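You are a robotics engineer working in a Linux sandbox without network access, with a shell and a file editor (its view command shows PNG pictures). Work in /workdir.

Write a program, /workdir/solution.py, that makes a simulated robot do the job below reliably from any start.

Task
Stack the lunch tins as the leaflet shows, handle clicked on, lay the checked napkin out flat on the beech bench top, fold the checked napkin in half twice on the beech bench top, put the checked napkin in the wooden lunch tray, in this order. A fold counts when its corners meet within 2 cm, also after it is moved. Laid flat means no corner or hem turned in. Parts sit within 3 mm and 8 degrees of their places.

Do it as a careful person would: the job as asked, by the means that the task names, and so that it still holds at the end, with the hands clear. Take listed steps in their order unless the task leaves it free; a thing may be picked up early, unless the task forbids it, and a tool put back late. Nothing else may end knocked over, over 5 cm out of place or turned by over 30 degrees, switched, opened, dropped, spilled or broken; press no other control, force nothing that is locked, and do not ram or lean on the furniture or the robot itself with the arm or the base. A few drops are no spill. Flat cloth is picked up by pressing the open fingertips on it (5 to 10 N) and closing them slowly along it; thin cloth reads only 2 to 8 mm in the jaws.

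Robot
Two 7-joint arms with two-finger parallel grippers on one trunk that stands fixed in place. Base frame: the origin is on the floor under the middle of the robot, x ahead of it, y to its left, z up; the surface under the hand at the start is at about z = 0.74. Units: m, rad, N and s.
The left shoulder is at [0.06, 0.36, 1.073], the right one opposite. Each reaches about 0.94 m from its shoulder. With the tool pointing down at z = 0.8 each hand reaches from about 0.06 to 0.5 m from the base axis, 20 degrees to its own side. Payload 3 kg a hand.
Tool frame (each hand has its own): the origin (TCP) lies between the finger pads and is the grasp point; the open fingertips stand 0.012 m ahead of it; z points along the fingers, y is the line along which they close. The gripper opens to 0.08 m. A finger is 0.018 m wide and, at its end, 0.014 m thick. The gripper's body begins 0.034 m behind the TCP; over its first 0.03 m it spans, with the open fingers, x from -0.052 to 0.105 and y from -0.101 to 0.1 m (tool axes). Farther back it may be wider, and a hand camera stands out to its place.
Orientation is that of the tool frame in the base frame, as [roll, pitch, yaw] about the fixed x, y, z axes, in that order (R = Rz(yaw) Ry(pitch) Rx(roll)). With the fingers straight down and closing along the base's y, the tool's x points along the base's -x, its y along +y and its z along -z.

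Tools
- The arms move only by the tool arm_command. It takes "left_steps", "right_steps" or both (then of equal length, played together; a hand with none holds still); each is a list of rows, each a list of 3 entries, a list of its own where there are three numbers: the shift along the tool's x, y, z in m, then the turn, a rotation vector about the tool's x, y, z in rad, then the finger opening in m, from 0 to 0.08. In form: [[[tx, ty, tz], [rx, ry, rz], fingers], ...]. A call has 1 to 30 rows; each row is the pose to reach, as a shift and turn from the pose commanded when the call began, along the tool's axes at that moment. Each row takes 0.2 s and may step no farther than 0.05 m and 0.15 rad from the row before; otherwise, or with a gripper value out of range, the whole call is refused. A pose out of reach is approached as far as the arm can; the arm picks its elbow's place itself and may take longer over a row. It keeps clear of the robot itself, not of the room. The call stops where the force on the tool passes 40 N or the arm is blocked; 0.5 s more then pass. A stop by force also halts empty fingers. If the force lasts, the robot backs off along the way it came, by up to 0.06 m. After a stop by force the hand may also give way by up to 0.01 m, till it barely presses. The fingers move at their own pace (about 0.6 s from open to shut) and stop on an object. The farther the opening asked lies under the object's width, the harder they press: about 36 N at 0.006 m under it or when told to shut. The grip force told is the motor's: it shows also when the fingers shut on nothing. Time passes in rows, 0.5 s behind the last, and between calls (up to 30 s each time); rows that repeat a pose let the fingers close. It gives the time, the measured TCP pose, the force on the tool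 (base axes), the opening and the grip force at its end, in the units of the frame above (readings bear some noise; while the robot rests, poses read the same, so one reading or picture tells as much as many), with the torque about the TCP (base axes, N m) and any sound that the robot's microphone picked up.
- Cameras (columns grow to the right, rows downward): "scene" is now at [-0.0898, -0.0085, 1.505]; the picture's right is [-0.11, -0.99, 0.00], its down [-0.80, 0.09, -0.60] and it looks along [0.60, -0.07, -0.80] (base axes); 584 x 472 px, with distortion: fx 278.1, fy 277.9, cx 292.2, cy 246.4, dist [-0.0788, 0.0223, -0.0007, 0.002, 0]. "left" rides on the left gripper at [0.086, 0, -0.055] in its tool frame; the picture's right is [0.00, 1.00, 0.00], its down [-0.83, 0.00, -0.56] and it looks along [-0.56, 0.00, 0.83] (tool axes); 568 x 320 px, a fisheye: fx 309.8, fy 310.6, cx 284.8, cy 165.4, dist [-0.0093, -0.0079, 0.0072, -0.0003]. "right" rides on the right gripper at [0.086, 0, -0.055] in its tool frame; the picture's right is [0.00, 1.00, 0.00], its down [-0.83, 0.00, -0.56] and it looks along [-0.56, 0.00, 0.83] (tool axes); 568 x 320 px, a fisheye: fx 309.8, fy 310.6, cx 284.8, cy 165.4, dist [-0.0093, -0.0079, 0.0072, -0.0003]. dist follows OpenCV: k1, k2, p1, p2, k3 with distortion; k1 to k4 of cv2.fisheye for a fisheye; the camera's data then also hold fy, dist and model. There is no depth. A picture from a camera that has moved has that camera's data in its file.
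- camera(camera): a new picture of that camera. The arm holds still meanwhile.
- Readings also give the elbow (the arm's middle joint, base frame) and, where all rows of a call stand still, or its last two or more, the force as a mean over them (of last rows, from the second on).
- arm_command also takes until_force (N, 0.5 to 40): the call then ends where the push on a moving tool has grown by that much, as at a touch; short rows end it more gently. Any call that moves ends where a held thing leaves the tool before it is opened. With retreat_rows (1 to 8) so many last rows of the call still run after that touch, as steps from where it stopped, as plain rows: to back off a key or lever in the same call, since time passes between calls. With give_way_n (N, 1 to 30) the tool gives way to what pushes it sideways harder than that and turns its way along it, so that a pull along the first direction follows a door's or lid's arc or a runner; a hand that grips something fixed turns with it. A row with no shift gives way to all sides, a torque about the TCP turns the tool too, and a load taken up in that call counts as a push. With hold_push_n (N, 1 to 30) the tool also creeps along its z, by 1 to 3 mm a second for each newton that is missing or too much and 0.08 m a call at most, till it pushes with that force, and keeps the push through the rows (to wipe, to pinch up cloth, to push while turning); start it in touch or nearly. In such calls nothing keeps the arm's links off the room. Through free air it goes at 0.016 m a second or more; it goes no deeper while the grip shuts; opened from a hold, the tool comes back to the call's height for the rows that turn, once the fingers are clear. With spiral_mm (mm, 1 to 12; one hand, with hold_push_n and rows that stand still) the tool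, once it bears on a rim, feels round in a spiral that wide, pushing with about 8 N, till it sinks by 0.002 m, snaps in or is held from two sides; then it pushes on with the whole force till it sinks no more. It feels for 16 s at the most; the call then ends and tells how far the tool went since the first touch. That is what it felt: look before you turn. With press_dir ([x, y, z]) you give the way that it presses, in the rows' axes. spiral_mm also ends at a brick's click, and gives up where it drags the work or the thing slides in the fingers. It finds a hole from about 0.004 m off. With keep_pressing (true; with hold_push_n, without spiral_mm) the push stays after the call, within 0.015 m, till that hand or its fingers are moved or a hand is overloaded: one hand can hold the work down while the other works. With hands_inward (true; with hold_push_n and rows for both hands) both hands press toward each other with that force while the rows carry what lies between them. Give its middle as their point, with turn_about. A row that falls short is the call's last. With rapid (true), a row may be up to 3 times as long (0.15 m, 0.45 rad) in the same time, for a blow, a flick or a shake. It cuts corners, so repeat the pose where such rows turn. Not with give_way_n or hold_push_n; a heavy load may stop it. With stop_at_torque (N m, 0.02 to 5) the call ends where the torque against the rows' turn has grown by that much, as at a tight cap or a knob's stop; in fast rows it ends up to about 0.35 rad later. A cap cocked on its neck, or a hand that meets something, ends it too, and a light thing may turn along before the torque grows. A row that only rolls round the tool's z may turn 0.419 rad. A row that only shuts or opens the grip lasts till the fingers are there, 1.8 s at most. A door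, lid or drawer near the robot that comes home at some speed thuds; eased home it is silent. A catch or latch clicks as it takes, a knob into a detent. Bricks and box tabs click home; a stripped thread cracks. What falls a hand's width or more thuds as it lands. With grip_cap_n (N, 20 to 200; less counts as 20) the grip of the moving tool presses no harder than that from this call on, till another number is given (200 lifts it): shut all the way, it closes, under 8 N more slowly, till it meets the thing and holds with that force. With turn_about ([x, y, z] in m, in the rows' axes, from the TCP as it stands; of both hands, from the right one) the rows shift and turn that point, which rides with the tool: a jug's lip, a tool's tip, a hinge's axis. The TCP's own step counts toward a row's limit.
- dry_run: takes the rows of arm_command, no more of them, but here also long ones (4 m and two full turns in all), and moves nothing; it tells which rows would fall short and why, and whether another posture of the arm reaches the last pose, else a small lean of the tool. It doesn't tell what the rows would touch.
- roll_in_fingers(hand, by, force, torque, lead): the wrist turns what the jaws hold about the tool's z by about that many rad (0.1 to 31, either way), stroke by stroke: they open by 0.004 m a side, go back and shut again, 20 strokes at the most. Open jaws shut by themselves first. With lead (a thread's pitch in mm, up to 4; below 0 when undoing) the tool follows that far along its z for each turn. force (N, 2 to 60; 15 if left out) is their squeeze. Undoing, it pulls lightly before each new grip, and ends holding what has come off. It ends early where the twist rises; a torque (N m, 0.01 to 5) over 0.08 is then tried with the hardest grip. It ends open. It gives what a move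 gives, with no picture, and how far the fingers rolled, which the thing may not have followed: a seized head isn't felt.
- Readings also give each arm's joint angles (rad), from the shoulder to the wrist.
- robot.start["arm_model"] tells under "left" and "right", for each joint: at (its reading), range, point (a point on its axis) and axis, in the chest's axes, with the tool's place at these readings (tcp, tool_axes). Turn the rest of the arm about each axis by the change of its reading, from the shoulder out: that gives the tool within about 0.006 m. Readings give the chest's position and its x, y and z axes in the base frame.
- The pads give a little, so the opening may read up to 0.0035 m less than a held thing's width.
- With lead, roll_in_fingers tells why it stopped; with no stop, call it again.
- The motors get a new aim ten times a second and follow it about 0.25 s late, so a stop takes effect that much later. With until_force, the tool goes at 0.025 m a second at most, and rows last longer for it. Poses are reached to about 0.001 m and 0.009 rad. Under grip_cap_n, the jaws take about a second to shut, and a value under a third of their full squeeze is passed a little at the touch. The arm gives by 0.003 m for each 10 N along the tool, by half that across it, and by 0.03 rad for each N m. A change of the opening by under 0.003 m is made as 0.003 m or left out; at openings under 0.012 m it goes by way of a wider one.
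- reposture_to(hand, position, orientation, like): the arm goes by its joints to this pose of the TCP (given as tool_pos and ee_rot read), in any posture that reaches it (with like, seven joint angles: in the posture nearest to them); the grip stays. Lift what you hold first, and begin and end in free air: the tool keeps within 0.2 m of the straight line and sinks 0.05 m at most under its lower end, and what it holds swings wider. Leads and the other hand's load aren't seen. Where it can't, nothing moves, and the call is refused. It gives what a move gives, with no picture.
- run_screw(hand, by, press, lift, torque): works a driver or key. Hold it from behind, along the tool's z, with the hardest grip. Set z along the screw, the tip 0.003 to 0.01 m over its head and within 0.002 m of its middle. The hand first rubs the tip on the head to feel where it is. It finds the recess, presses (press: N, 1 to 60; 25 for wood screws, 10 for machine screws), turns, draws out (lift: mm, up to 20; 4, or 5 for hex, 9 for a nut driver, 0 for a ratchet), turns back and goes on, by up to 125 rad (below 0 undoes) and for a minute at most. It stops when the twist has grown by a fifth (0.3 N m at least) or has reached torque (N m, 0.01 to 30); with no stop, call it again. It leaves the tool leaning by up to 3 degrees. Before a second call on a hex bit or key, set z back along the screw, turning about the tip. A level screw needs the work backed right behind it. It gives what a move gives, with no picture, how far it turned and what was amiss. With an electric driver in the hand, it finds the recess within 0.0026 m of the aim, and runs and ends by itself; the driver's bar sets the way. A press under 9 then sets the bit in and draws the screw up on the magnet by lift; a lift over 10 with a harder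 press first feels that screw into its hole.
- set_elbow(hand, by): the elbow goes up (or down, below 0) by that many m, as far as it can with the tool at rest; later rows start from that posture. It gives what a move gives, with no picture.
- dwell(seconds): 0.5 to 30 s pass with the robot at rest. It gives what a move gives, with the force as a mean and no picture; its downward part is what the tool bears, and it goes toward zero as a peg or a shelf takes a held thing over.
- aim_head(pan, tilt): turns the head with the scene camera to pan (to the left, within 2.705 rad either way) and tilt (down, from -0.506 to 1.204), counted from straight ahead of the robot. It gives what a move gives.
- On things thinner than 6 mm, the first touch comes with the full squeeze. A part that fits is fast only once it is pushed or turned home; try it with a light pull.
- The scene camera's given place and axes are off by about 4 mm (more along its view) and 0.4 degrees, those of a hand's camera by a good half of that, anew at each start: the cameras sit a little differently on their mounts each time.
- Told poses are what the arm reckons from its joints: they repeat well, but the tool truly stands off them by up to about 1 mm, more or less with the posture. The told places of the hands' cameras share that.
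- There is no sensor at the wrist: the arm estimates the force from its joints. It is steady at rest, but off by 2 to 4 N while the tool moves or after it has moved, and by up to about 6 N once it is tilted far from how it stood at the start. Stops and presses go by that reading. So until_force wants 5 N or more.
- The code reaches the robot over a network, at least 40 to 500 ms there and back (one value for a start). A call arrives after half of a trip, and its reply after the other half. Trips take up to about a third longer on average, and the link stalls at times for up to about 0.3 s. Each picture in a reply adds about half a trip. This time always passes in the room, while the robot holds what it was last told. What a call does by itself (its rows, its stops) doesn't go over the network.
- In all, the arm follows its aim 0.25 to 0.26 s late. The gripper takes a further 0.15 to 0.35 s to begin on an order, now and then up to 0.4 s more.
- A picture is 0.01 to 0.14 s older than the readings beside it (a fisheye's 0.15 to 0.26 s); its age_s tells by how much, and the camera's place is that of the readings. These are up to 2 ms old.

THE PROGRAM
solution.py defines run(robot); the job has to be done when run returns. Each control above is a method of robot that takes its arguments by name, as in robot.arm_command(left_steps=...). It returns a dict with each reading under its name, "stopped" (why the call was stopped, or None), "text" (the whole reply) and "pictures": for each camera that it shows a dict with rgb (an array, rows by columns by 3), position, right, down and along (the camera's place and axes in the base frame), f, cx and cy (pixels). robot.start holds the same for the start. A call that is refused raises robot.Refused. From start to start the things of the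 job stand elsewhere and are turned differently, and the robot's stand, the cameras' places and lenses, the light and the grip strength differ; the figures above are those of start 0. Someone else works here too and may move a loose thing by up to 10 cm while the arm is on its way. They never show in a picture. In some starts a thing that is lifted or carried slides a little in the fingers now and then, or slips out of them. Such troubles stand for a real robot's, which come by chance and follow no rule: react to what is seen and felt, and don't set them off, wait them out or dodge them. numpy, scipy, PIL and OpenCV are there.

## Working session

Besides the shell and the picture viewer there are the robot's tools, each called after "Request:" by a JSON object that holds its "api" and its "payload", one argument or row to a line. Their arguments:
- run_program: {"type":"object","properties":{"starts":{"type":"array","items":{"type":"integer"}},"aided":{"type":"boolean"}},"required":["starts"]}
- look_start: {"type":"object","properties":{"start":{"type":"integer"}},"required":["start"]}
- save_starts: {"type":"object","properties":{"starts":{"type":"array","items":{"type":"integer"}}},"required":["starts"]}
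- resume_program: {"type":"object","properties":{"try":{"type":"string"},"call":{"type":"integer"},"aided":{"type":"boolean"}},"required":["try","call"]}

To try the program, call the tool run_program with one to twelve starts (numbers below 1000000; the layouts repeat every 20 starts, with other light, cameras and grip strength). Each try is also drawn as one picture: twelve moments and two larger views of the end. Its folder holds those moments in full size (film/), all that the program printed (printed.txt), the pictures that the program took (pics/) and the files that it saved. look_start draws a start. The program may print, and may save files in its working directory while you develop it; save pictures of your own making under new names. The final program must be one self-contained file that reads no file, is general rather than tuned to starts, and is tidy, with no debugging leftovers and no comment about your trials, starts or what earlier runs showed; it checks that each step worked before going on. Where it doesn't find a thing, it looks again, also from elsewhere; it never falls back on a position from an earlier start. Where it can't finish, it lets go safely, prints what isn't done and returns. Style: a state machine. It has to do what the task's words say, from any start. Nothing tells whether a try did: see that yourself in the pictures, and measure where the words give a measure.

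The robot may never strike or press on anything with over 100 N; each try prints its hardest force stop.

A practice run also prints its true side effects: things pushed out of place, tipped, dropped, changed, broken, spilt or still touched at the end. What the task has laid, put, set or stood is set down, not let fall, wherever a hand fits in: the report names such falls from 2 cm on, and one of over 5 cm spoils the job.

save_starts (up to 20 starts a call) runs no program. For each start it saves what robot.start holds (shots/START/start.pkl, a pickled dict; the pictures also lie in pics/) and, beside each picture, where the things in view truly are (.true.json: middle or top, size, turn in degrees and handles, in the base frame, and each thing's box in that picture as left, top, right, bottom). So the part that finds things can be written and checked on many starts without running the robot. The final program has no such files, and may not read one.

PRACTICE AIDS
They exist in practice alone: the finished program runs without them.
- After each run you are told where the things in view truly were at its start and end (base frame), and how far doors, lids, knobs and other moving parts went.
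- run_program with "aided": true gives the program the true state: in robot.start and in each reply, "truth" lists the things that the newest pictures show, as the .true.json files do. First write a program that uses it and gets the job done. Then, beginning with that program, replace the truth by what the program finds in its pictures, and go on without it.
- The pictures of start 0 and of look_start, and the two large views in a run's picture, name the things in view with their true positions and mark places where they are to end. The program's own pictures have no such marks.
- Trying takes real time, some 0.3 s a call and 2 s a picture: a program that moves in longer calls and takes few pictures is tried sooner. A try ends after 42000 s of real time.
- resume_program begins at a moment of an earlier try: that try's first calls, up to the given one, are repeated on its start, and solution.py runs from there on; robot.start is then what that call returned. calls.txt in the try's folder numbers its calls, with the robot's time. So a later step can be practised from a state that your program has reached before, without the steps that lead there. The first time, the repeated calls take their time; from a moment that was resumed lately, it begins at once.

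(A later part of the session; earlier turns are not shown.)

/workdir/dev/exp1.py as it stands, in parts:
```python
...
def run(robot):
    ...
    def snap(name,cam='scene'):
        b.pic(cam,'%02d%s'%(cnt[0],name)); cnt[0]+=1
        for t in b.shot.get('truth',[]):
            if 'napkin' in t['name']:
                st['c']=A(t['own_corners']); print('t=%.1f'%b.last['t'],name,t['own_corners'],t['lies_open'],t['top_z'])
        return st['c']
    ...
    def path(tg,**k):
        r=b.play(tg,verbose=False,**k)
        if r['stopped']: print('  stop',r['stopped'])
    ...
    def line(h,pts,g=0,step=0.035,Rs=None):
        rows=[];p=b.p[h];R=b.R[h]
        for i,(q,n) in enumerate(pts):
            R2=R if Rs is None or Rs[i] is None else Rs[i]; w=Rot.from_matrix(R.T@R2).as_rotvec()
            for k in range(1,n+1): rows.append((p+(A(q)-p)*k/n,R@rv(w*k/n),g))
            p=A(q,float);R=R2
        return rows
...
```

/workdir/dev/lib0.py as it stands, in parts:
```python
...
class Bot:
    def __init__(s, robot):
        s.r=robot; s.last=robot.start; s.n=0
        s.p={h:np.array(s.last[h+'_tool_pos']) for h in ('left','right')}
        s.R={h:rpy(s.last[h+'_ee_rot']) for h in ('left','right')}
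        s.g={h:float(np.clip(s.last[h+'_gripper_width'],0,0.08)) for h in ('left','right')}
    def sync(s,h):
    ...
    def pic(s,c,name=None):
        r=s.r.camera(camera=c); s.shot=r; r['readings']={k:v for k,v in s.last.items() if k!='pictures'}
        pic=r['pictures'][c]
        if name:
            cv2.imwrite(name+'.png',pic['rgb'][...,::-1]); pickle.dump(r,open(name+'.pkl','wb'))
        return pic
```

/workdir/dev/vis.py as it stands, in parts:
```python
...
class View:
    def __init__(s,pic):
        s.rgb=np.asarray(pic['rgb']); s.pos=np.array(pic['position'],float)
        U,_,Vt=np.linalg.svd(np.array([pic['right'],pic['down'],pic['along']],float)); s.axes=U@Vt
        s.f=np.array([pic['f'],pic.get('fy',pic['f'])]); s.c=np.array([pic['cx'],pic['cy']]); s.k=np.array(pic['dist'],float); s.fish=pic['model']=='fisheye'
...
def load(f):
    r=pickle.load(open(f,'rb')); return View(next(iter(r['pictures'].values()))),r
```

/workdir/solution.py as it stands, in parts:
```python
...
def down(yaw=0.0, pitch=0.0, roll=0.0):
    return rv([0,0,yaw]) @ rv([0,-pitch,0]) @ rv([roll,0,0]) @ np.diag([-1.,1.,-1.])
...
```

View /workdir/dev/a.png

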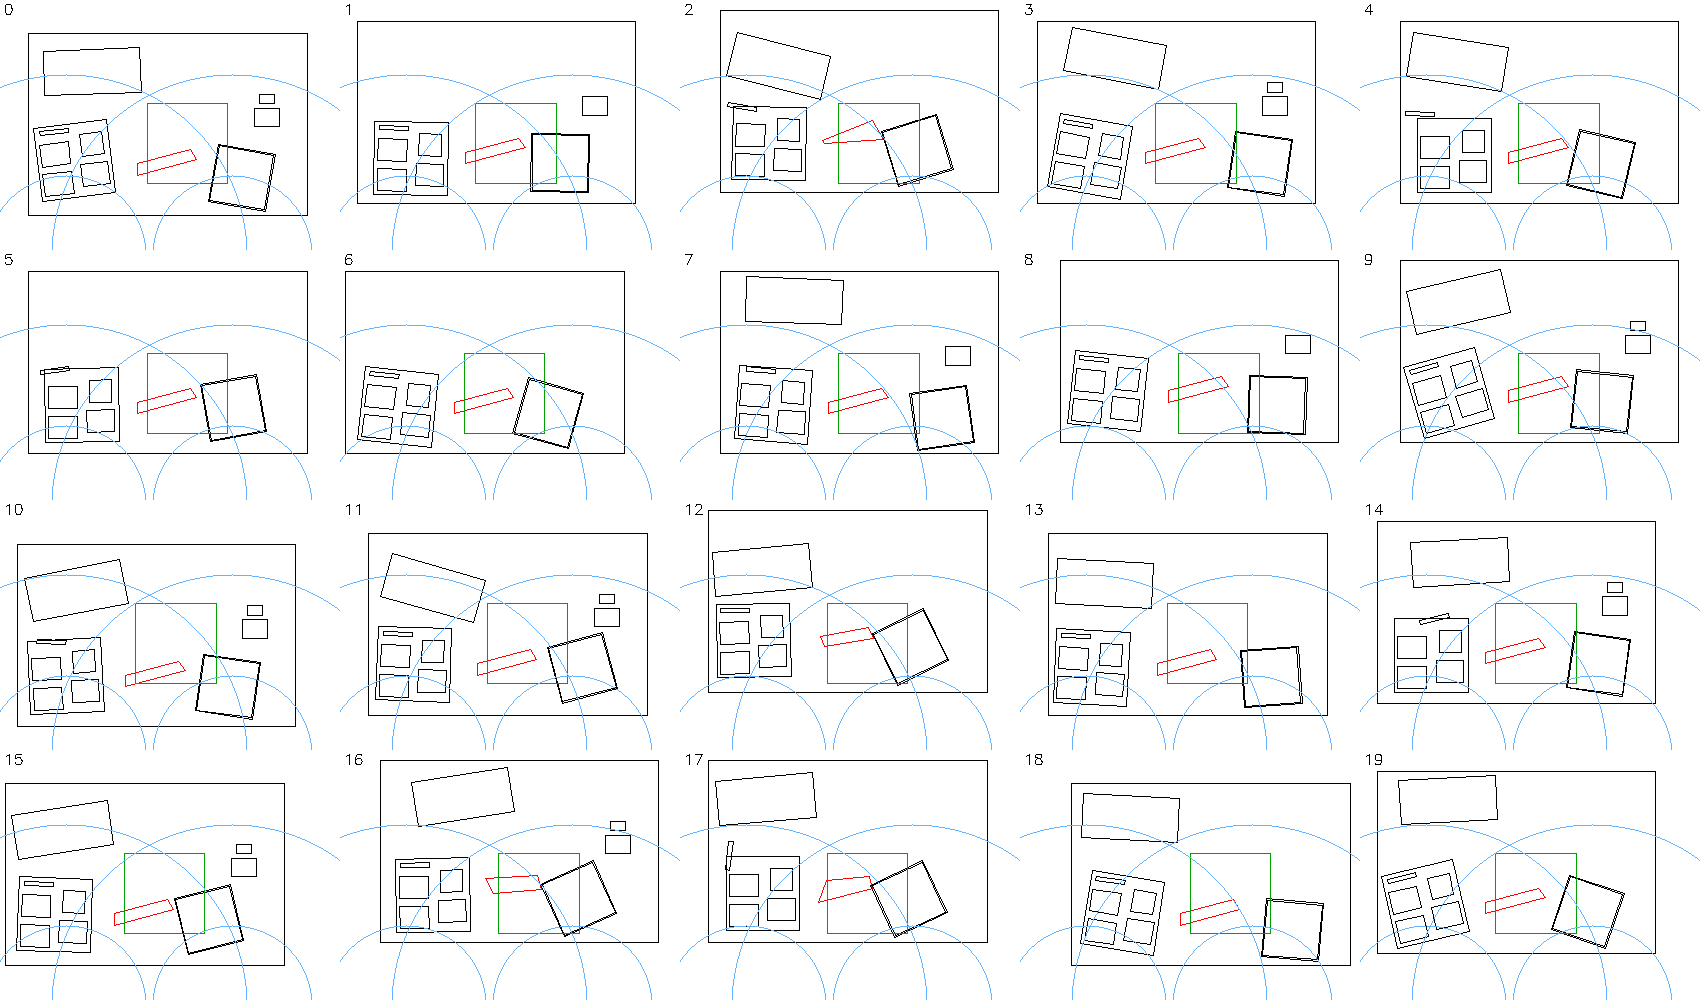

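```bash
cd /workdir
cat > dev/p1_core.py <<'E'
"""Stack the lunch tins, then flatten the napkin, fold it twice and put it in the tray."""
import cv2
import numpy as np
from scipy import ndimage, optimize
from scipy.spatial.transform import Rotation

HANDS = ("left", "right")
SIDE = {"left": 1.0, "right": -1.0}
BENCH_Z = 0.74
FINGERTIP = 0.0125
OPEN = 0.08
CAMERA_AT = np.array([0.086, 0.0, -0.055])
CAMERA_ALONG = np.array([-0.56, 0.0, 0.83]) / np.hypot(0.56, 0.83)
UP = np.array([0.0, 0.0, 1.0])


class Trouble(Exception):
    """A step did not work."""


# ---------------------------------------------------------------- geometry

def vec(*parts):
    return np.hstack(parts).astype(float)


def unit(v):
    return np.asarray(v, float) / (np.linalg.norm(v) + 1e-12)


def dist(a, b):
    return float(np.linalg.norm(np.subtract(a, b)))


def heading(angle):
    return np.array([np.cos(angle), np.sin(angle)])


def bearing(v):
    return float(np.arctan2(v[1], v[0]))


def across(v):
    return np.array([-v[1], v[0]])


def nearest_angle(angle, wish, period=np.pi):
    """The angle plus whole periods that lies nearest to the wished one."""
    return wish + (angle - wish + period / 2) % period - period / 2


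def turn(rotvec):
    return Rotation.from_rotvec(rotvec).as_matrix()


def pointing_down(yaw, pitch=0.0):
    """Tool axes with the camera looking toward yaw; a pitch above 0 swings the fingertips that way."""
    return turn(UP * yaw) @ turn([0, -pitch, 0]) @ np.diag([-1.0, 1.0, -1.0])


def wrist_span(hand, point, axes):
    """Distance from the shoulder to the wrist with the tool at this pose."""
    flange = point - 0.21 * axes[:, 2] - vec(0.06, 0.36 * SIDE[hand], 1.073)
    along = flange @ axes[:, 2]
    return np.hypot(along, np.linalg.norm(flange - along * axes[:, 2]) - 0.088)


def leaned(hand, point, axes, level_jaws=False):
    """The axes, leaned no more than the arm needs to reach the point with its elbow up."""
    radial = unit(point[:2] - vec(0.06, 0.36 * SIDE[hand]))
    hinge = axes[:, 1] if level_jaws else vec(across(radial), 0)
    options = [turn(hinge * a) @ axes for a in sorted(np.arange(-0.6, 0.61, 0.04), key=abs)]
    return min(options, key=lambda r: max(abs(wrist_span(hand, point, r) - 0.495) - 0.205, 0))


# ---------------------------------------------------------------- pictures

class View:
    """One picture with its camera model."""

    def __init__(self, picture):
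        self.rgb = np.asarray(picture["rgb"])
        self.place = np.array(picture["position"], float)
        u, _, vt = np.linalg.svd(np.array([picture[k] for k in ("right", "down", "along")], float))
        self.axes = u @ vt
        self.focal = np.array([picture["f"], picture.get("fy", picture["f"])])
        self.centre = np.array([picture["cx"], picture["cy"]])
        self.lens = np.array(picture["dist"], float)
        self.fisheye = picture["model"] == "fisheye"

    def project(self, points):
        """Pixels of points in the base frame."""
        q = (np.asarray(points, float) - self.place) @ self.axes.T
        k = self.lens
        if self.fisheye:
            r = np.hypot(q[..., 0], q[..., 1]) + 1e-12
            t = np.arctan2(r, q[..., 2])
            xy = q[..., :2] * (t * np.polyval([*k[::-1], 1], t * t) / r)[..., None]
        else:
            x, y = np.moveaxis(np.clip(q[..., :2] / np.maximum(q[..., 2:], 1e-3), -2, 2), -1, 0)
            r2 = x * x + y * y
            g = np.polyval([k[4], k[1], k[0], 1], r2)
            xy = np.stack([x * g + 2 * k[2] * x * y + k[3] * (r2 + 2 * x * x),
                           y * g + k[2] * (r2 + 2 * y * y) + 2 * k[3] * x * y], -1)
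        return xy * self.focal + self.centre

    def sample(self, points, image=None):
        """The picture's values at a two-dimensional array of points."""
        uv = self.project(points).astype(np.float32)
        return cv2.remap(self.rgb if image is None else image, uv[..., 0], uv[..., 1], cv2.INTER_LINEAR)


class Plan:
    """A picture redrawn as a map of one level plane; rows run along x, columns along y."""

    def __init__(self, view, middle, half, z, cell):
        steps = np.arange(-round(half / cell), round(half / cell) + 1) * cell
        self.origin, self.cell, self.z = np.asarray(middle[:2]) + steps[0], cell, z
        self.xy = np.stack(np.meshgrid(middle[0] + steps, middle[1] + steps, indexing="ij"), -1)
        points = np.dstack([self.xy, np.full(self.xy.shape[:2], z)])
        self.rgb = view.sample(points).astype(np.float32)
        self.seen = view.sample(points, np.ones(view.rgb.shape[:2], np.float32)) > 0.99

    def place(self, index):
        return self.origin + np.asarray(index, float) * self.cell

    def at(self, image, xy):
        """Values of a map-sized image at places."""
        index = np.moveaxis((np.asarray(xy) - self.origin) / self.cell, -1, 0)
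        return ndimage.map_coordinates(image.astype(np.float32), index, order=1)

    def grown(self, mask, by):
        """The mask grown by a distance, or shrunk where that is below 0."""
        if by < 0:
            return ~self.grown(~mask, -by)
        return cv2.distanceTransform((~mask).astype(np.uint8), cv2.DIST_L2, 5) * self.cell <= by

    def closed(self, mask, by):
        return self.grown(self.grown(mask, by), -by)

    def opened(self, mask, by):
        return self.grown(self.grown(mask, -by), by)


def chroma(rgb):
    """How much redder than green and how much greener than blue the colours are, as logarithms."""
    r, g, b = np.moveaxis(np.log(rgb + 6.0), -1, 0)
    return r - g, g - b


def largest_patch(mask, weight=None):
    labels, count = ndimage.label(mask)
    if not count:
        return mask
    sizes = ndimage.sum(mask if weight is None else weight, labels, range(1, count + 1))
    return labels == 1 + int(np.argmax(sizes))
E
cat > dev/t_seg.py <<'E'
import sys,pickle,glob; sys.path.insert(0,'/workdir/dev')
from p1_core import *
fs=sorted(glob.glob('runs/007_*/*flat.pkl')+glob.glob('runs/007_*/*tip.pkl')+glob.glob('runs/007_*/*apex.pkl')+glob.glob('runs/007_*/*fold1.pkl'))
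ims=[]
for f in fs:
    r=pickle.load(open(f,'rb')); v=View(next(iter(r['pictures'].values())))
    c=v.place+v.axes[2]*(0.74-v.place[2])/v.axes[2][2]
    P=Plan(v,c,0.25,0.742,0.002)
    im=P.rgb[::-1,::-1,::-1].astype(np.uint8).copy(); cv2.putText(im,f[9:-4],(3,12),0,.4,(0,255,0)); ims.append(im)
while len(ims)%7: ims.append(ims[0]*0)
cv2.imwrite('dev/a.png',np.vstack([np.hstack(ims[i:i+7]) for i in range(0,len(ims),7)]))
E
python3 dev/t_seg.py
```

```text
(no output)
```

View /workdir/dev/a.png

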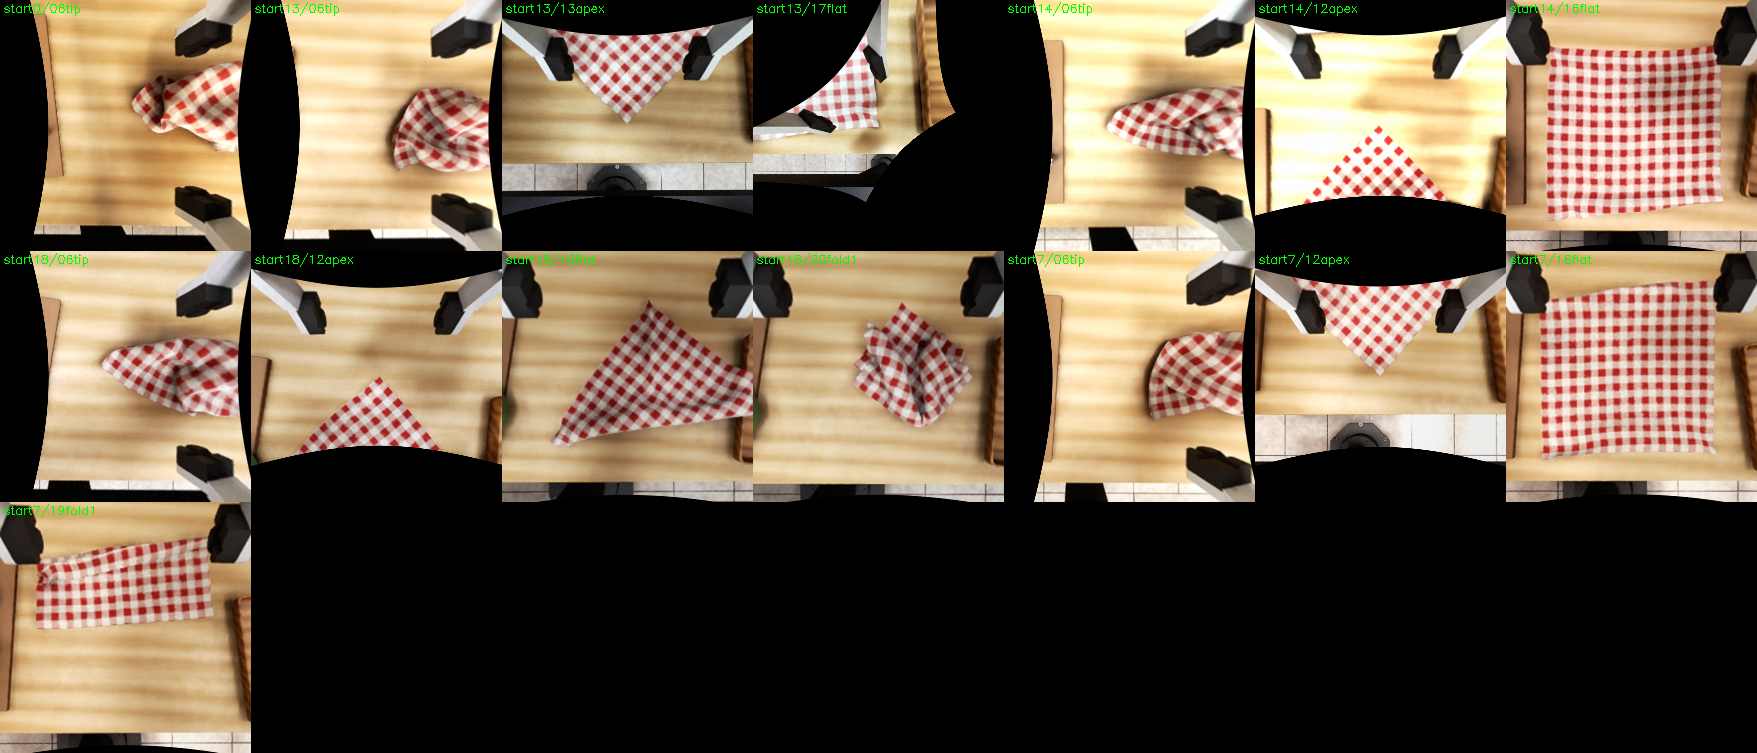

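```bash
cd /workdir; python3 - <<'E'
s=open('dev/p1_core.py').read()
s=s.replace('''        self.fisheye = picture["model"] == "fisheye"
''','''        self.fisheye = picture["model"] == "fisheye"
        self.clear = np.ones(self.rgb.shape[:2], np.float32)

    def hide_fingers(self, point, axes, opening):
        for side in (-1, 1):
            outline = [[x, side * (opening / 2 + y), z] for x in (-0.013, 0.013)
                       for y, z in ((-0.002, 0.014), (0.017, 0.014), (0.05, -0.03), (0.0, -0.03))]
            pixels = self.project(point + np.array(outline) @ axes.T)
            cv2.fillConvexPoly(self.clear, cv2.convexHull(np.int32(pixels)), 0)
''')
s=s.replace("view.sample(points, np.ones(view.rgb.shape[:2], np.float32)) > 0.99","view.sample(points, view.clear) > 0.99")
open('dev/p1_core.py','w').write(s)
E
cat > dev/p4_clothsee.py <<'E'


# ---------------------------------------------------------------- seeing the napkin

NAPKIN = 0.35
CHECK = NAPKIN / 24


class Corner:
    """A point of the napkin's outline: its place, the way into the cloth, and its angle."""

    def __init__(self, tip, inward, angle, flaw):
        self.tip, self.inward, self.angle, self.flaw = tip, inward, angle, flaw

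    def inside(self, depth):
        return self.tip + self.inward * depth


class Cloth:
    """The napkin as it shows in a plan."""

    def __init__(self, plan, avoid=()):
        self.plan = plan
        self.seen = plan.seen.copy()
        for centre, radius in avoid:
            self.seen &= np.linalg.norm(plan.xy - centre, axis=-1) > radius
        self.mask = self._segment()
        self.area = self.mask.sum() * plan.cell ** 2
        contours, _ = cv2.findContours(self.mask.astype(np.uint8), cv2.RETR_EXTERNAL, cv2.CHAIN_APPROX_NONE)
        self.outline = plan.place(contours[0][:, 0, ::-1]) if contours else np.zeros((0, 2))
        unseen = plan.grown(~np.pad(self.seen[1:-1, 1:-1], 1), 0.004)
        self.cut = plan.at(unseen, self.outline) > 0
        self.middle = plan.xy[self.mask].mean(0) if self.area else None

    def _segment(self):
        plan = self.plan
        redness, yellowness = chroma(cv2.GaussianBlur(plan.rgb, (0, 0), 0.8))
        red = self.seen & (redness > 0.55) & (yellowness < 0.3 * redness)
        red = plan.opened(red, 0.002)
        core = largest_patch(plan.closed(red, 0.014), red)
        pale = plan.grown(core, -0.004) & (redness < 0.3)
        if not pale.any():
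            return np.zeros_like(core)
        unclipped = pale & (plan.rgb[..., 1] < 248)
        white = np.median(yellowness[unclipped if unclipped.sum() > 30 else pale])
        woody = yellowness - white - 0.2 * np.clip(redness, 0, None)
        glare = (plan.rgb[..., 1] > 243) | (plan.rgb[..., 0] > 250) & (redness < 0.12)
        cloth = self.seen & (red | (woody < 0.09) & ~glare) & plan.grown(core, 1.6 * CHECK)
        cloth = plan.opened(ndimage.binary_fill_holes(cloth | core), 0.003)
        return ndimage.binary_fill_holes(largest_patch(plan.closed(cloth, 0.012), core))

    def corners(self, arm=0.04):
        """Places where two fairly straight stretches of the outline meet in a point."""
        if len(self.outline) < 60:
            return []
        ring = np.vstack([self.outline, self.outline[:1]])
        run = np.r_[0, np.cumsum(np.linalg.norm(np.diff(ring, axis=0), axis=1))]
        spots = np.arange(0, run[-1], 0.002)
        ring = np.stack([np.interp(spots, run, ring[:, k]) for k in (0, 1)], -1)
        cut = np.interp(spots, run[:-1], self.cut) > 0
        n = int(arm / 0.002)
        chord = (np.roll(ring, n, 0) + np.roll(ring, -n, 0)) / 2
        sharpness = np.linalg.norm(chord - ring, axis=1) * (self.plan.at(self.mask, (chord + ring) / 2) > 0.5)
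        peaks = (sharpness == ndimage.maximum_filter1d(sharpness, n + 1, mode="wrap")) & (sharpness > 0.35 * arm)
        found = []
        for i in np.flatnonzero(peaks):
            if cut[(i + np.arange(-n // 2, n // 2 + 1)) % len(ring)].any():
                continue
            sides = [ring[(i + s * np.arange(5, n + 5)) % len(ring)] for s in (-1, 1)]
            ways = [unit(np.linalg.svd(p - p.mean(0))[2][0]) for p in sides]
            ways = [w * np.sign(w @ (p.mean(0) - ring[i])) for w, p in zip(ways, sides)]
            normals = np.array([across(w) for w in ways])
            tip = np.linalg.lstsq(normals, [m @ p.mean(0) for m, p in zip(normals, sides)], rcond=None)[0]
            flaw = max(np.abs((p - tip) @ m).max() for m, p in zip(normals, sides))
            if dist(tip, ring[i]) > 0.018:
                tip, flaw = ring[i], flaw + 0.01
            found.append(Corner(tip, unit(ways[0] + ways[1]), np.arccos(np.clip(ways[0] @ ways[1], -1, 1)), flaw))
        return found
E
cat > dev/tl.py <<'E'
import sys,pickle,glob,os
src=''.join(open('/workdir/dev/'+f).read() for f in sorted(os.listdir('/workdir/dev')) if f.startswith('p') and f[1].isdigit())
exec(compile(src,'parts','exec'))
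def load(f):
    r=pickle.load(open(f,'rb')); cam,pic=next(iter(r['pictures'].items())); v=View(pic)
    if cam!='scene' and 'readings' in r:
        q=r['readings']; v.hide_fingers(np.array(q[cam+'_tool_pos']),Rotation.from_euler('xyz',q[cam+'_ee_rot']).as_matrix(),q[cam+'_gripper_width'])
    return v,r
def truth(r,key):
    return next((t for t in r.get('truth',[]) if key in t['name']),None)
def canvas(P,sc=1):
    im=P.rgb[::-1,::-1,::-1].astype(np.uint8).copy(); im[~P.seen[::-1,::-1]]//=3
    im=cv2.resize(im,None,fx=sc,fy=sc); n=P.rgb.shape[0]
    return im,lambda xy:np.int32(np.round((n-1-(np.asarray(xy)[...,:2]-P.origin)[...,::-1]/P.cell+0.5)*sc-0.5))
def sheet(ims,cols,out='/workdir/dev/a.png'):
    H=max(i.shape[0] for i in ims); W=max(i.shape[1] for i in ims)
    ims=[cv2.copyMakeBorder(i,0,H-i.shape[0],0,W-i.shape[1],0) for i in ims]
    while len(ims)%cols: ims.append(ims[0]*0)
    cv2.imwrite(out,np.vstack([np.hstack(ims[i:i+cols]) for i in range(0,len(ims),cols)]))
def draw_cloth(f,half=0.25,cell=0.0015,sc=1):
    v,r=load(f); c=v.place+v.axes[2]*(0.74-v.place[2])/v.axes[2][2]
    P=Plan(v,c,half,0.742,cell); C=Cloth(P); im,px=canvas(P,sc)
    if len(C.outline): cv2.polylines(im,[px(C.outline)],True,(255,0,0))
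    for k in C.corners():
        cv2.line(im,px(k.tip),px(k.inside(0.03)),(0,160,0),2); cv2.putText(im,'%d/%.0f'%(np.degrees(k.angle),k.flaw*1000),px(k.inside(-0.015))-[20,0],0,.4,(0,0,0))
    t=truth(r,'napkin')
    if t:
        for q in t['own_corners']: cv2.circle(im,px(q),3,(255,0,255),-1 if q[2]<0.746 else 1)
    cv2.putText(im,f.split('_')[-1][:-4]+' %.2f'%(C.area/NAPKIN**2),(3,12),0,.45,(0,255,0))
    return im
E
cat > dev/t_seg.py <<'E'
from tl import *
fs=sorted(glob.glob('runs/007_*/*flat.pkl')+glob.glob('runs/007_*/*tip.pkl')+glob.glob('runs/007_*/*apex.pkl')+glob.glob('runs/007_*/*fold1.pkl'))
sheet([draw_cloth(f) for f in fs],5)
E
python3 dev/t_seg.py
```

```text
(no output)
```

View /workdir/dev/a.png

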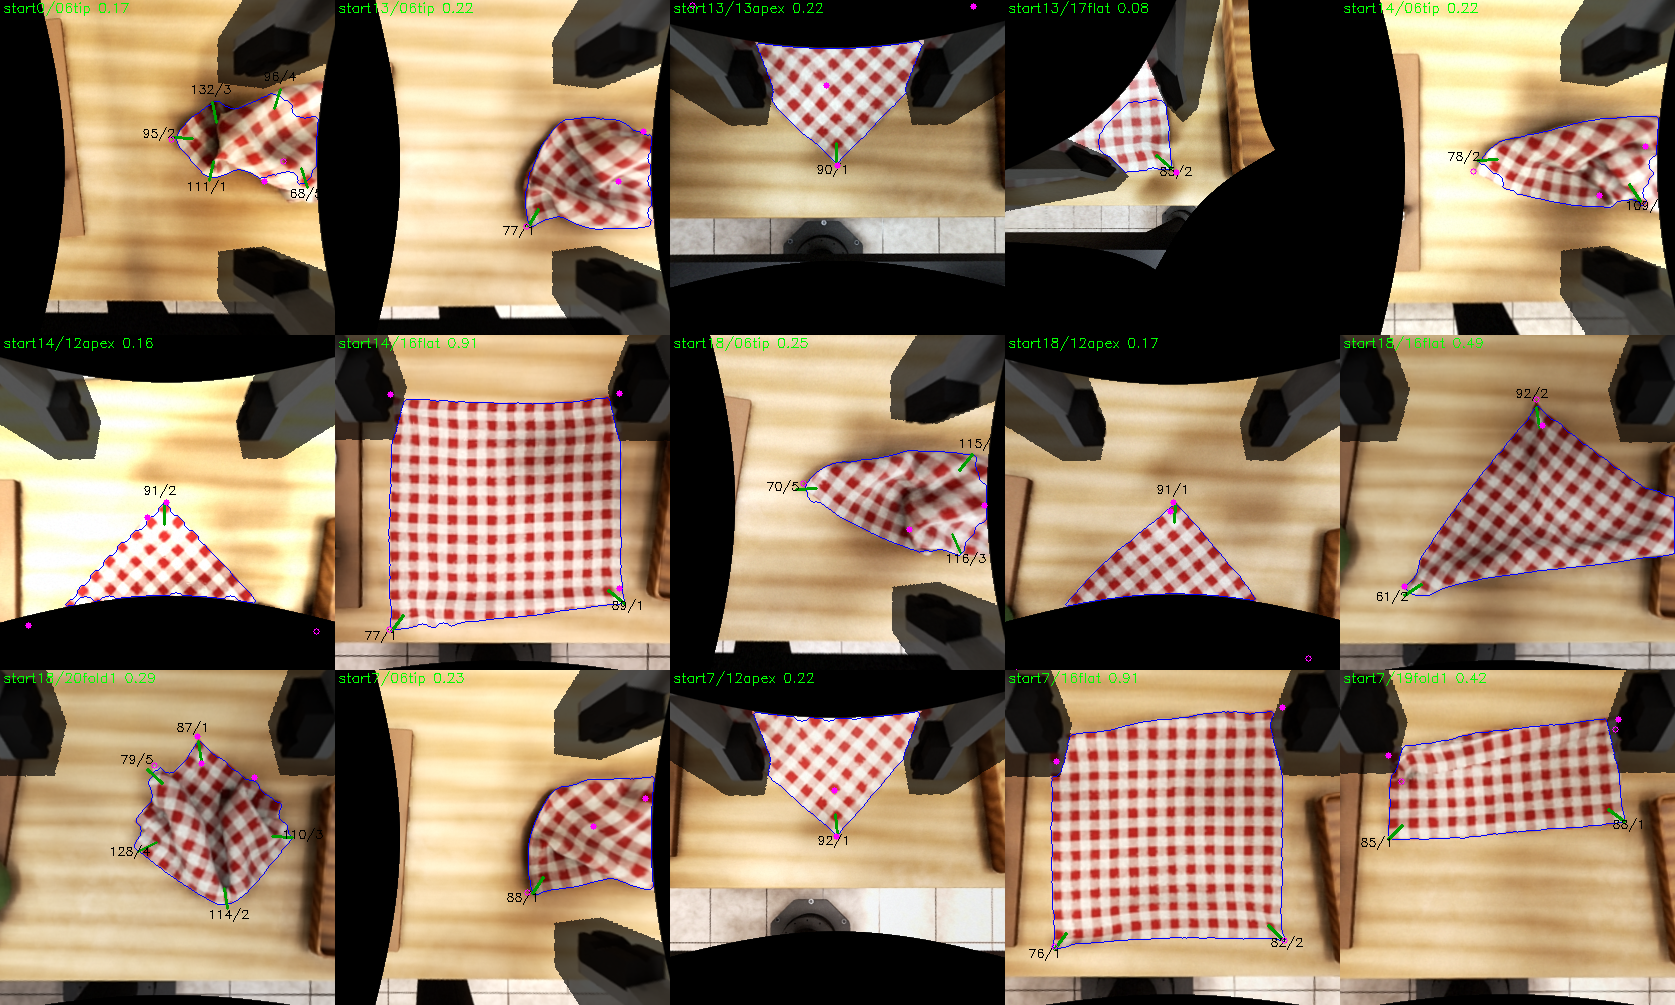

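```bash
cd /workdir; python3 - <<'E'
s=open('dev/p1_core.py').read()
a=s.index('def pointing_down'); b=s.index('# ---------------------------------------------------------------- pictures')
new='''@dataclass(frozen=True)
class Pose:
    """A tool pose: fingers down with the camera facing yaw, then leaned by a level rotation vector."""
    point: np.ndarray
    yaw: float
    opening: float = OPEN
    lean: tuple = (0.0, 0.0)

    @property
    def axes(self):
        return turn(vec(self.lean, 0)) @ turn(UP * self.yaw) @ np.diag([-1.0, 1.0, -1.0])

    def but(self, **changes):
        return replace(self, **changes)

    def shifted(self, x=0.0, y=0.0, z=0.0):
        return self.but(point=self.point + (x, y, z))

    def at_height(self, z):
        return self.but(point=vec(self.point[:2], z))

    def pitched(self, angle):
        """Leaned about the line of the jaws; above 0 the fingertips swing the way the camera faces."""
        return self.but(lean=self.lean - angle * across(heading(self.yaw)))

    def toward(self, goal, share):
        return Pose(self.point + (goal.point - self.point) * share, self.yaw + (goal.yaw - self.yaw) * share,
                    goal.opening, self.lean + np.subtract(goal.lean, self.lean) * share)

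    def within_reach(self, hand, level_jaws=False):
        """Leaned no more than the arm needs to get there with its elbow up."""
        shoulder = vec(0.06, 0.36 * SIDE[hand], 1.073)
        hinge = across(heading(self.yaw) if level_jaws else unit((self.point - shoulder)[:2]))

        def strain(pose):
            fingers = pose.axes[:, 2]
            flange = pose.point - 0.21 * fingers - shoulder
            along = flange @ fingers
            span = np.hypot(along, np.linalg.norm(flange - along * fingers) - 0.088)
            return max(0.285 - span, span - 0.705, 0)

        angles = sorted(np.arange(-15, 16) * 0.04, key=abs)
        return min((self.but(lean=self.lean + hinge * a) for a in angles), key=strain)


def viewpoint(target, distance, yaw, slant=0.0, opening=OPEN):
    """The pose from which the hand's camera looks at a point, slanted forward from straight down."""
    pose = Pose(np.zeros(3), yaw, opening).pitched(slant - np.arctan2(-CAMERA_ALONG[0], CAMERA_ALONG[2]))
    return pose.but(point=target - pose.axes @ (CAMERA_AT + CAMERA_ALONG * distance))


def easy_yaw(hand, yaw):
    """Of two opposite ways to hold the hand, the one that suits its wrist."""
    return nearest_angle(yaw, -SIDE[hand] * 0.8)


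'''
s=s[:a]+new+s[b:]
s=s.replace('import cv2\n','from dataclasses import dataclass, replace\n\nimport cv2\n')
open('dev/p1_core.py','w').write(s)
s=open('dev/p4_clothsee.py').read()
s=s.replace("red = self.seen & (redness > 0.55) & (yellowness < 0.3 * redness)","red = self.seen & (redness > 0.3) & (redness - 2.2 * yellowness > 0.2)")
open('dev/p4_clothsee.py','w').write(s)
E
cat > dev/p2_arms.py <<'E'


# ---------------------------------------------------------------- the arms

class Arms:
    """Moves the hands through poses and keeps track of what they were last told."""

    def __init__(self, robot):
        self.robot = robot
        self.reading = robot.start
        self.pose = {h: Pose(np.zeros(3), -SIDE[h] * 1.2, min(max(self.width(h), 0.0), OPEN)) for h in HANDS}
        self.pose = {h: self.measured(h) for h in HANDS}

    def width(self, hand):
        return self.reading[hand + "_gripper_width"]

    def force(self, hand):
        return np.array(self.reading[hand + "_wrist_force"])

    def measured(self, hand):
        axes = Rotation.from_euler("xyz", self.reading[hand + "_ee_rot"]).as_matrix()
        lean = unit(np.cross(-UP, axes[:, 2])) * np.arccos(np.clip(-axes[2, 2], -1, 1))
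        yaw = nearest_angle(bearing(-(turn(-lean) @ axes)[:, 0]), self.pose[hand].yaw, 2 * np.pi)
        return Pose(np.array(self.reading[hand + "_tool_pos"], float), yaw, self.pose[hand].opening, lean[:2])

    def play(self, rows, **options):
        """Send poses of 0.2 s each; returns why the robot stopped early, or None."""
        for first in range(0, len(next(iter(rows.values()))), 30):
            steps = {}
            for hand, poses in rows.items():
                origin, back = self.pose[hand].point, self.pose[hand].axes.T
                steps[hand + "_steps"] = [
                    [(back @ (p.point - origin)).tolist(), Rotation.from_matrix(back @ p.axes).as_rotvec().tolist(),
                     float(p.opening)] for p in poses[first:first + 30]]
            self.reading = self.robot.arm_command(**steps, **options)
            stopped = self.reading["stopped"]
            for hand, poses in rows.items():
                self.pose[hand] = poses[first:first + 30][-1]
                if stopped or "hold_push_n" in options or "give_way_n" in options:
                    self.pose[hand] = self.measured(hand)
            if stopped:
                return stopped
        return None

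    def rows(self, routes, speed):
        """Cut routes with equal numbers of waypoints into rows that the hands play together."""
        rows = {hand: [] for hand in routes}
        last = {hand: self.pose[hand] for hand in routes}
        for goals in zip(*routes.values()):
            goals = dict(zip(routes, goals))
            need = max(max(dist(last[h].point, g.point) / (0.2 * speed),
                           (abs(g.yaw - last[h].yaw) + dist(g.lean, last[h].lean)) / 0.14) for h, g in goals.items())
            count = max(int(np.ceil(need - 1e-6)), 1)
            for hand, goal in goals.items():
                rows[hand] += [last[hand].toward(goal, (k + 1) / count) for k in range(count)]
            last = goals
        return rows

    def follow(self, routes, speed=0.24, **options):
        """Move hands along waypoints; any stop on the way is trouble."""
        stopped = self.play(self.rows(routes, speed), **options)
        if stopped:
            raise Trouble(stopped)
        for hand in routes:
            if dist(self.measured(hand).point, self.pose[hand].point) > 0.02:
                self.pose[hand] = self.measured(hand)
                raise Trouble(f"the {hand} hand fell short")

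    def go(self, hand, *route, **options):
        self.follow({hand: route}, **options)

    def look(self, camera):
        view = View(self.robot.camera(camera=camera)["pictures"][camera])
        if camera in HANDS:
            pose = self.measured(camera)
            view.hide_fingers(pose.point, pose.axes, self.width(camera))
        return view
E
cat > dev/dbg.py <<'E'


# ---- development only
import os, pickle
START=int(os.getcwd().split('start')[-1].split('_')[0]) if 'start' in os.getcwd().split('/')[-1] else 0
class Spy:
    def __init__(s,robot):
        s.r=robot; s.start=robot.start; s.Refused=robot.Refused; s.last=robot.start; s.n=0; s.truth={t['name']:t for t in robot.start.get('truth',[])}; s.calls=0
    def __getattr__(s,name):
        def call(**k):
            r=getattr(s.r,name)(**k); s.calls+=1
            if 't' in r: s.last=r
            if r.get('stopped'): print('   [%d t=%.1f] %s'%(s.calls,s.last['t'],r['stopped'][:90]))
            if name=='camera':
                import inspect
                fn=[f.function for f in inspect.stack()[1:6] if not f.function.startswith(('look','<','view','glance'))][0]
                for t in r.get('truth',[]): s.truth[t['name']]=t
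                d=dict(r); d['readings']={a:b for a,b in s.last.items() if a not in('pictures','truth')}
                pickle.dump(d,open('%03d_%s.pkl'%(s.calls,fn),'wb'))
                t=next((t for t in r.get('truth',[]) if 'napkin' in t['name']),None)
                if t and getattr(s,'cloth',0):
                    c=np.array(t['own_corners']); 
                    print('   [%d t=%.1f] %s open %.2f top %.3f'%(s.calls,s.last['t'],fn,t['lies_open'],t['top_z']),str(np.int32(c*1000-[0,0,741]).tolist()).replace(' ',''))
            return r
        return call
E
cat > dev/x_survey.py <<'E'

def run(robot):
    robot=Spy(robot); a=Arms(robot); T=robot.truth
    def survey():
        a.follow({'left':[viewpoint(vec(0.53,0.25,BENCH_Z),0.56,0,0.12)],'right':[viewpoint(vec(0.53,-0.33,BENCH_Z),0.56,0,0.12)]})
        print(a.reading['left_joint angles'],a.reading['right_joint angles'])
        a.look('left'); a.look('right'); a.look('scene')
    survey()
    bx,by=T['beech bench top']['top'][:2]
    t=T['wooden lunch tray']; c=np.array(t['centre'][:2]); yaw=nearest_angle(np.radians(t['yaw']),0,np.pi/2)
    def parts():
        for n in ('carrier','yellow','red enamel','lid','handle'):
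            k=[v for m,v in T.items() if n in m and (n!='carrier' or 'green' in m)][0]
            p=vec(k['centre'][:2],0.80)
            a.go('left',viewpoint(p,0.27 if n=='carrier' else 0.25,0,0.1).within_reach('left',True)); a.look('left')
    parts()
    def tray():
        a.go('right',viewpoint(vec(c,BENCH_Z),0.40,0,0.12)); a.look('right')
    tray()
    wall=lambda c,y,z,g:Pose(vec(c+heading(y)*0.1225,z),y+np.pi/2,g)
    a.go('right',wall(c,yaw,0.85,0.04),wall(c,yaw,0.78,0.04),wall(c,yaw,0.766,0.04))
    a.go('right',wall(c,yaw,0.766,0),grip_cap_n=25)
    print('width',a.width('right'),a.force('right'))
    goal=vec(bx-0.21,by-0.47)
    a.go('right',wall(goal,0,0.766,0),speed=0.1)
    print('width',a.width('right'),a.force('right'))
    a.go('right',wall(goal,0,0.766,0.035),wall(goal,0,0.766,0.035),wall(goal,0,0.86,0.035))
    def heap():
        p=vec(min(bx-0.13,0.55),by-0.10,BENCH_Z)
        a.follow({'right':[viewpoint(p+[0.03,0,0],0.54,0,0.1)],'left':[Pose(vec(0.45,by+0.42,1.08),0)]}); a.look('right')
        a.go('right',viewpoint(vec(bx-0.12,by-0.03,BENCH_Z),0.33,0,0.1)); a.look('right')
    heap()
    print(T['wooden lunch tray'],goal,a.reading['t'])
E
cat > dev/build.sh <<'E'
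#!/bin/bash
# build.sh extra files...  -> solution.py
cd /workdir/dev; cat p[0-9]*.py "$@" > ../solution.py; python3 -m py_compile ../solution.py && wc -l ../solution.py
E
chmod +x dev/build.sh; dev/build.sh dbg.py x_survey.py
```

```text
415 ../solution.py
```

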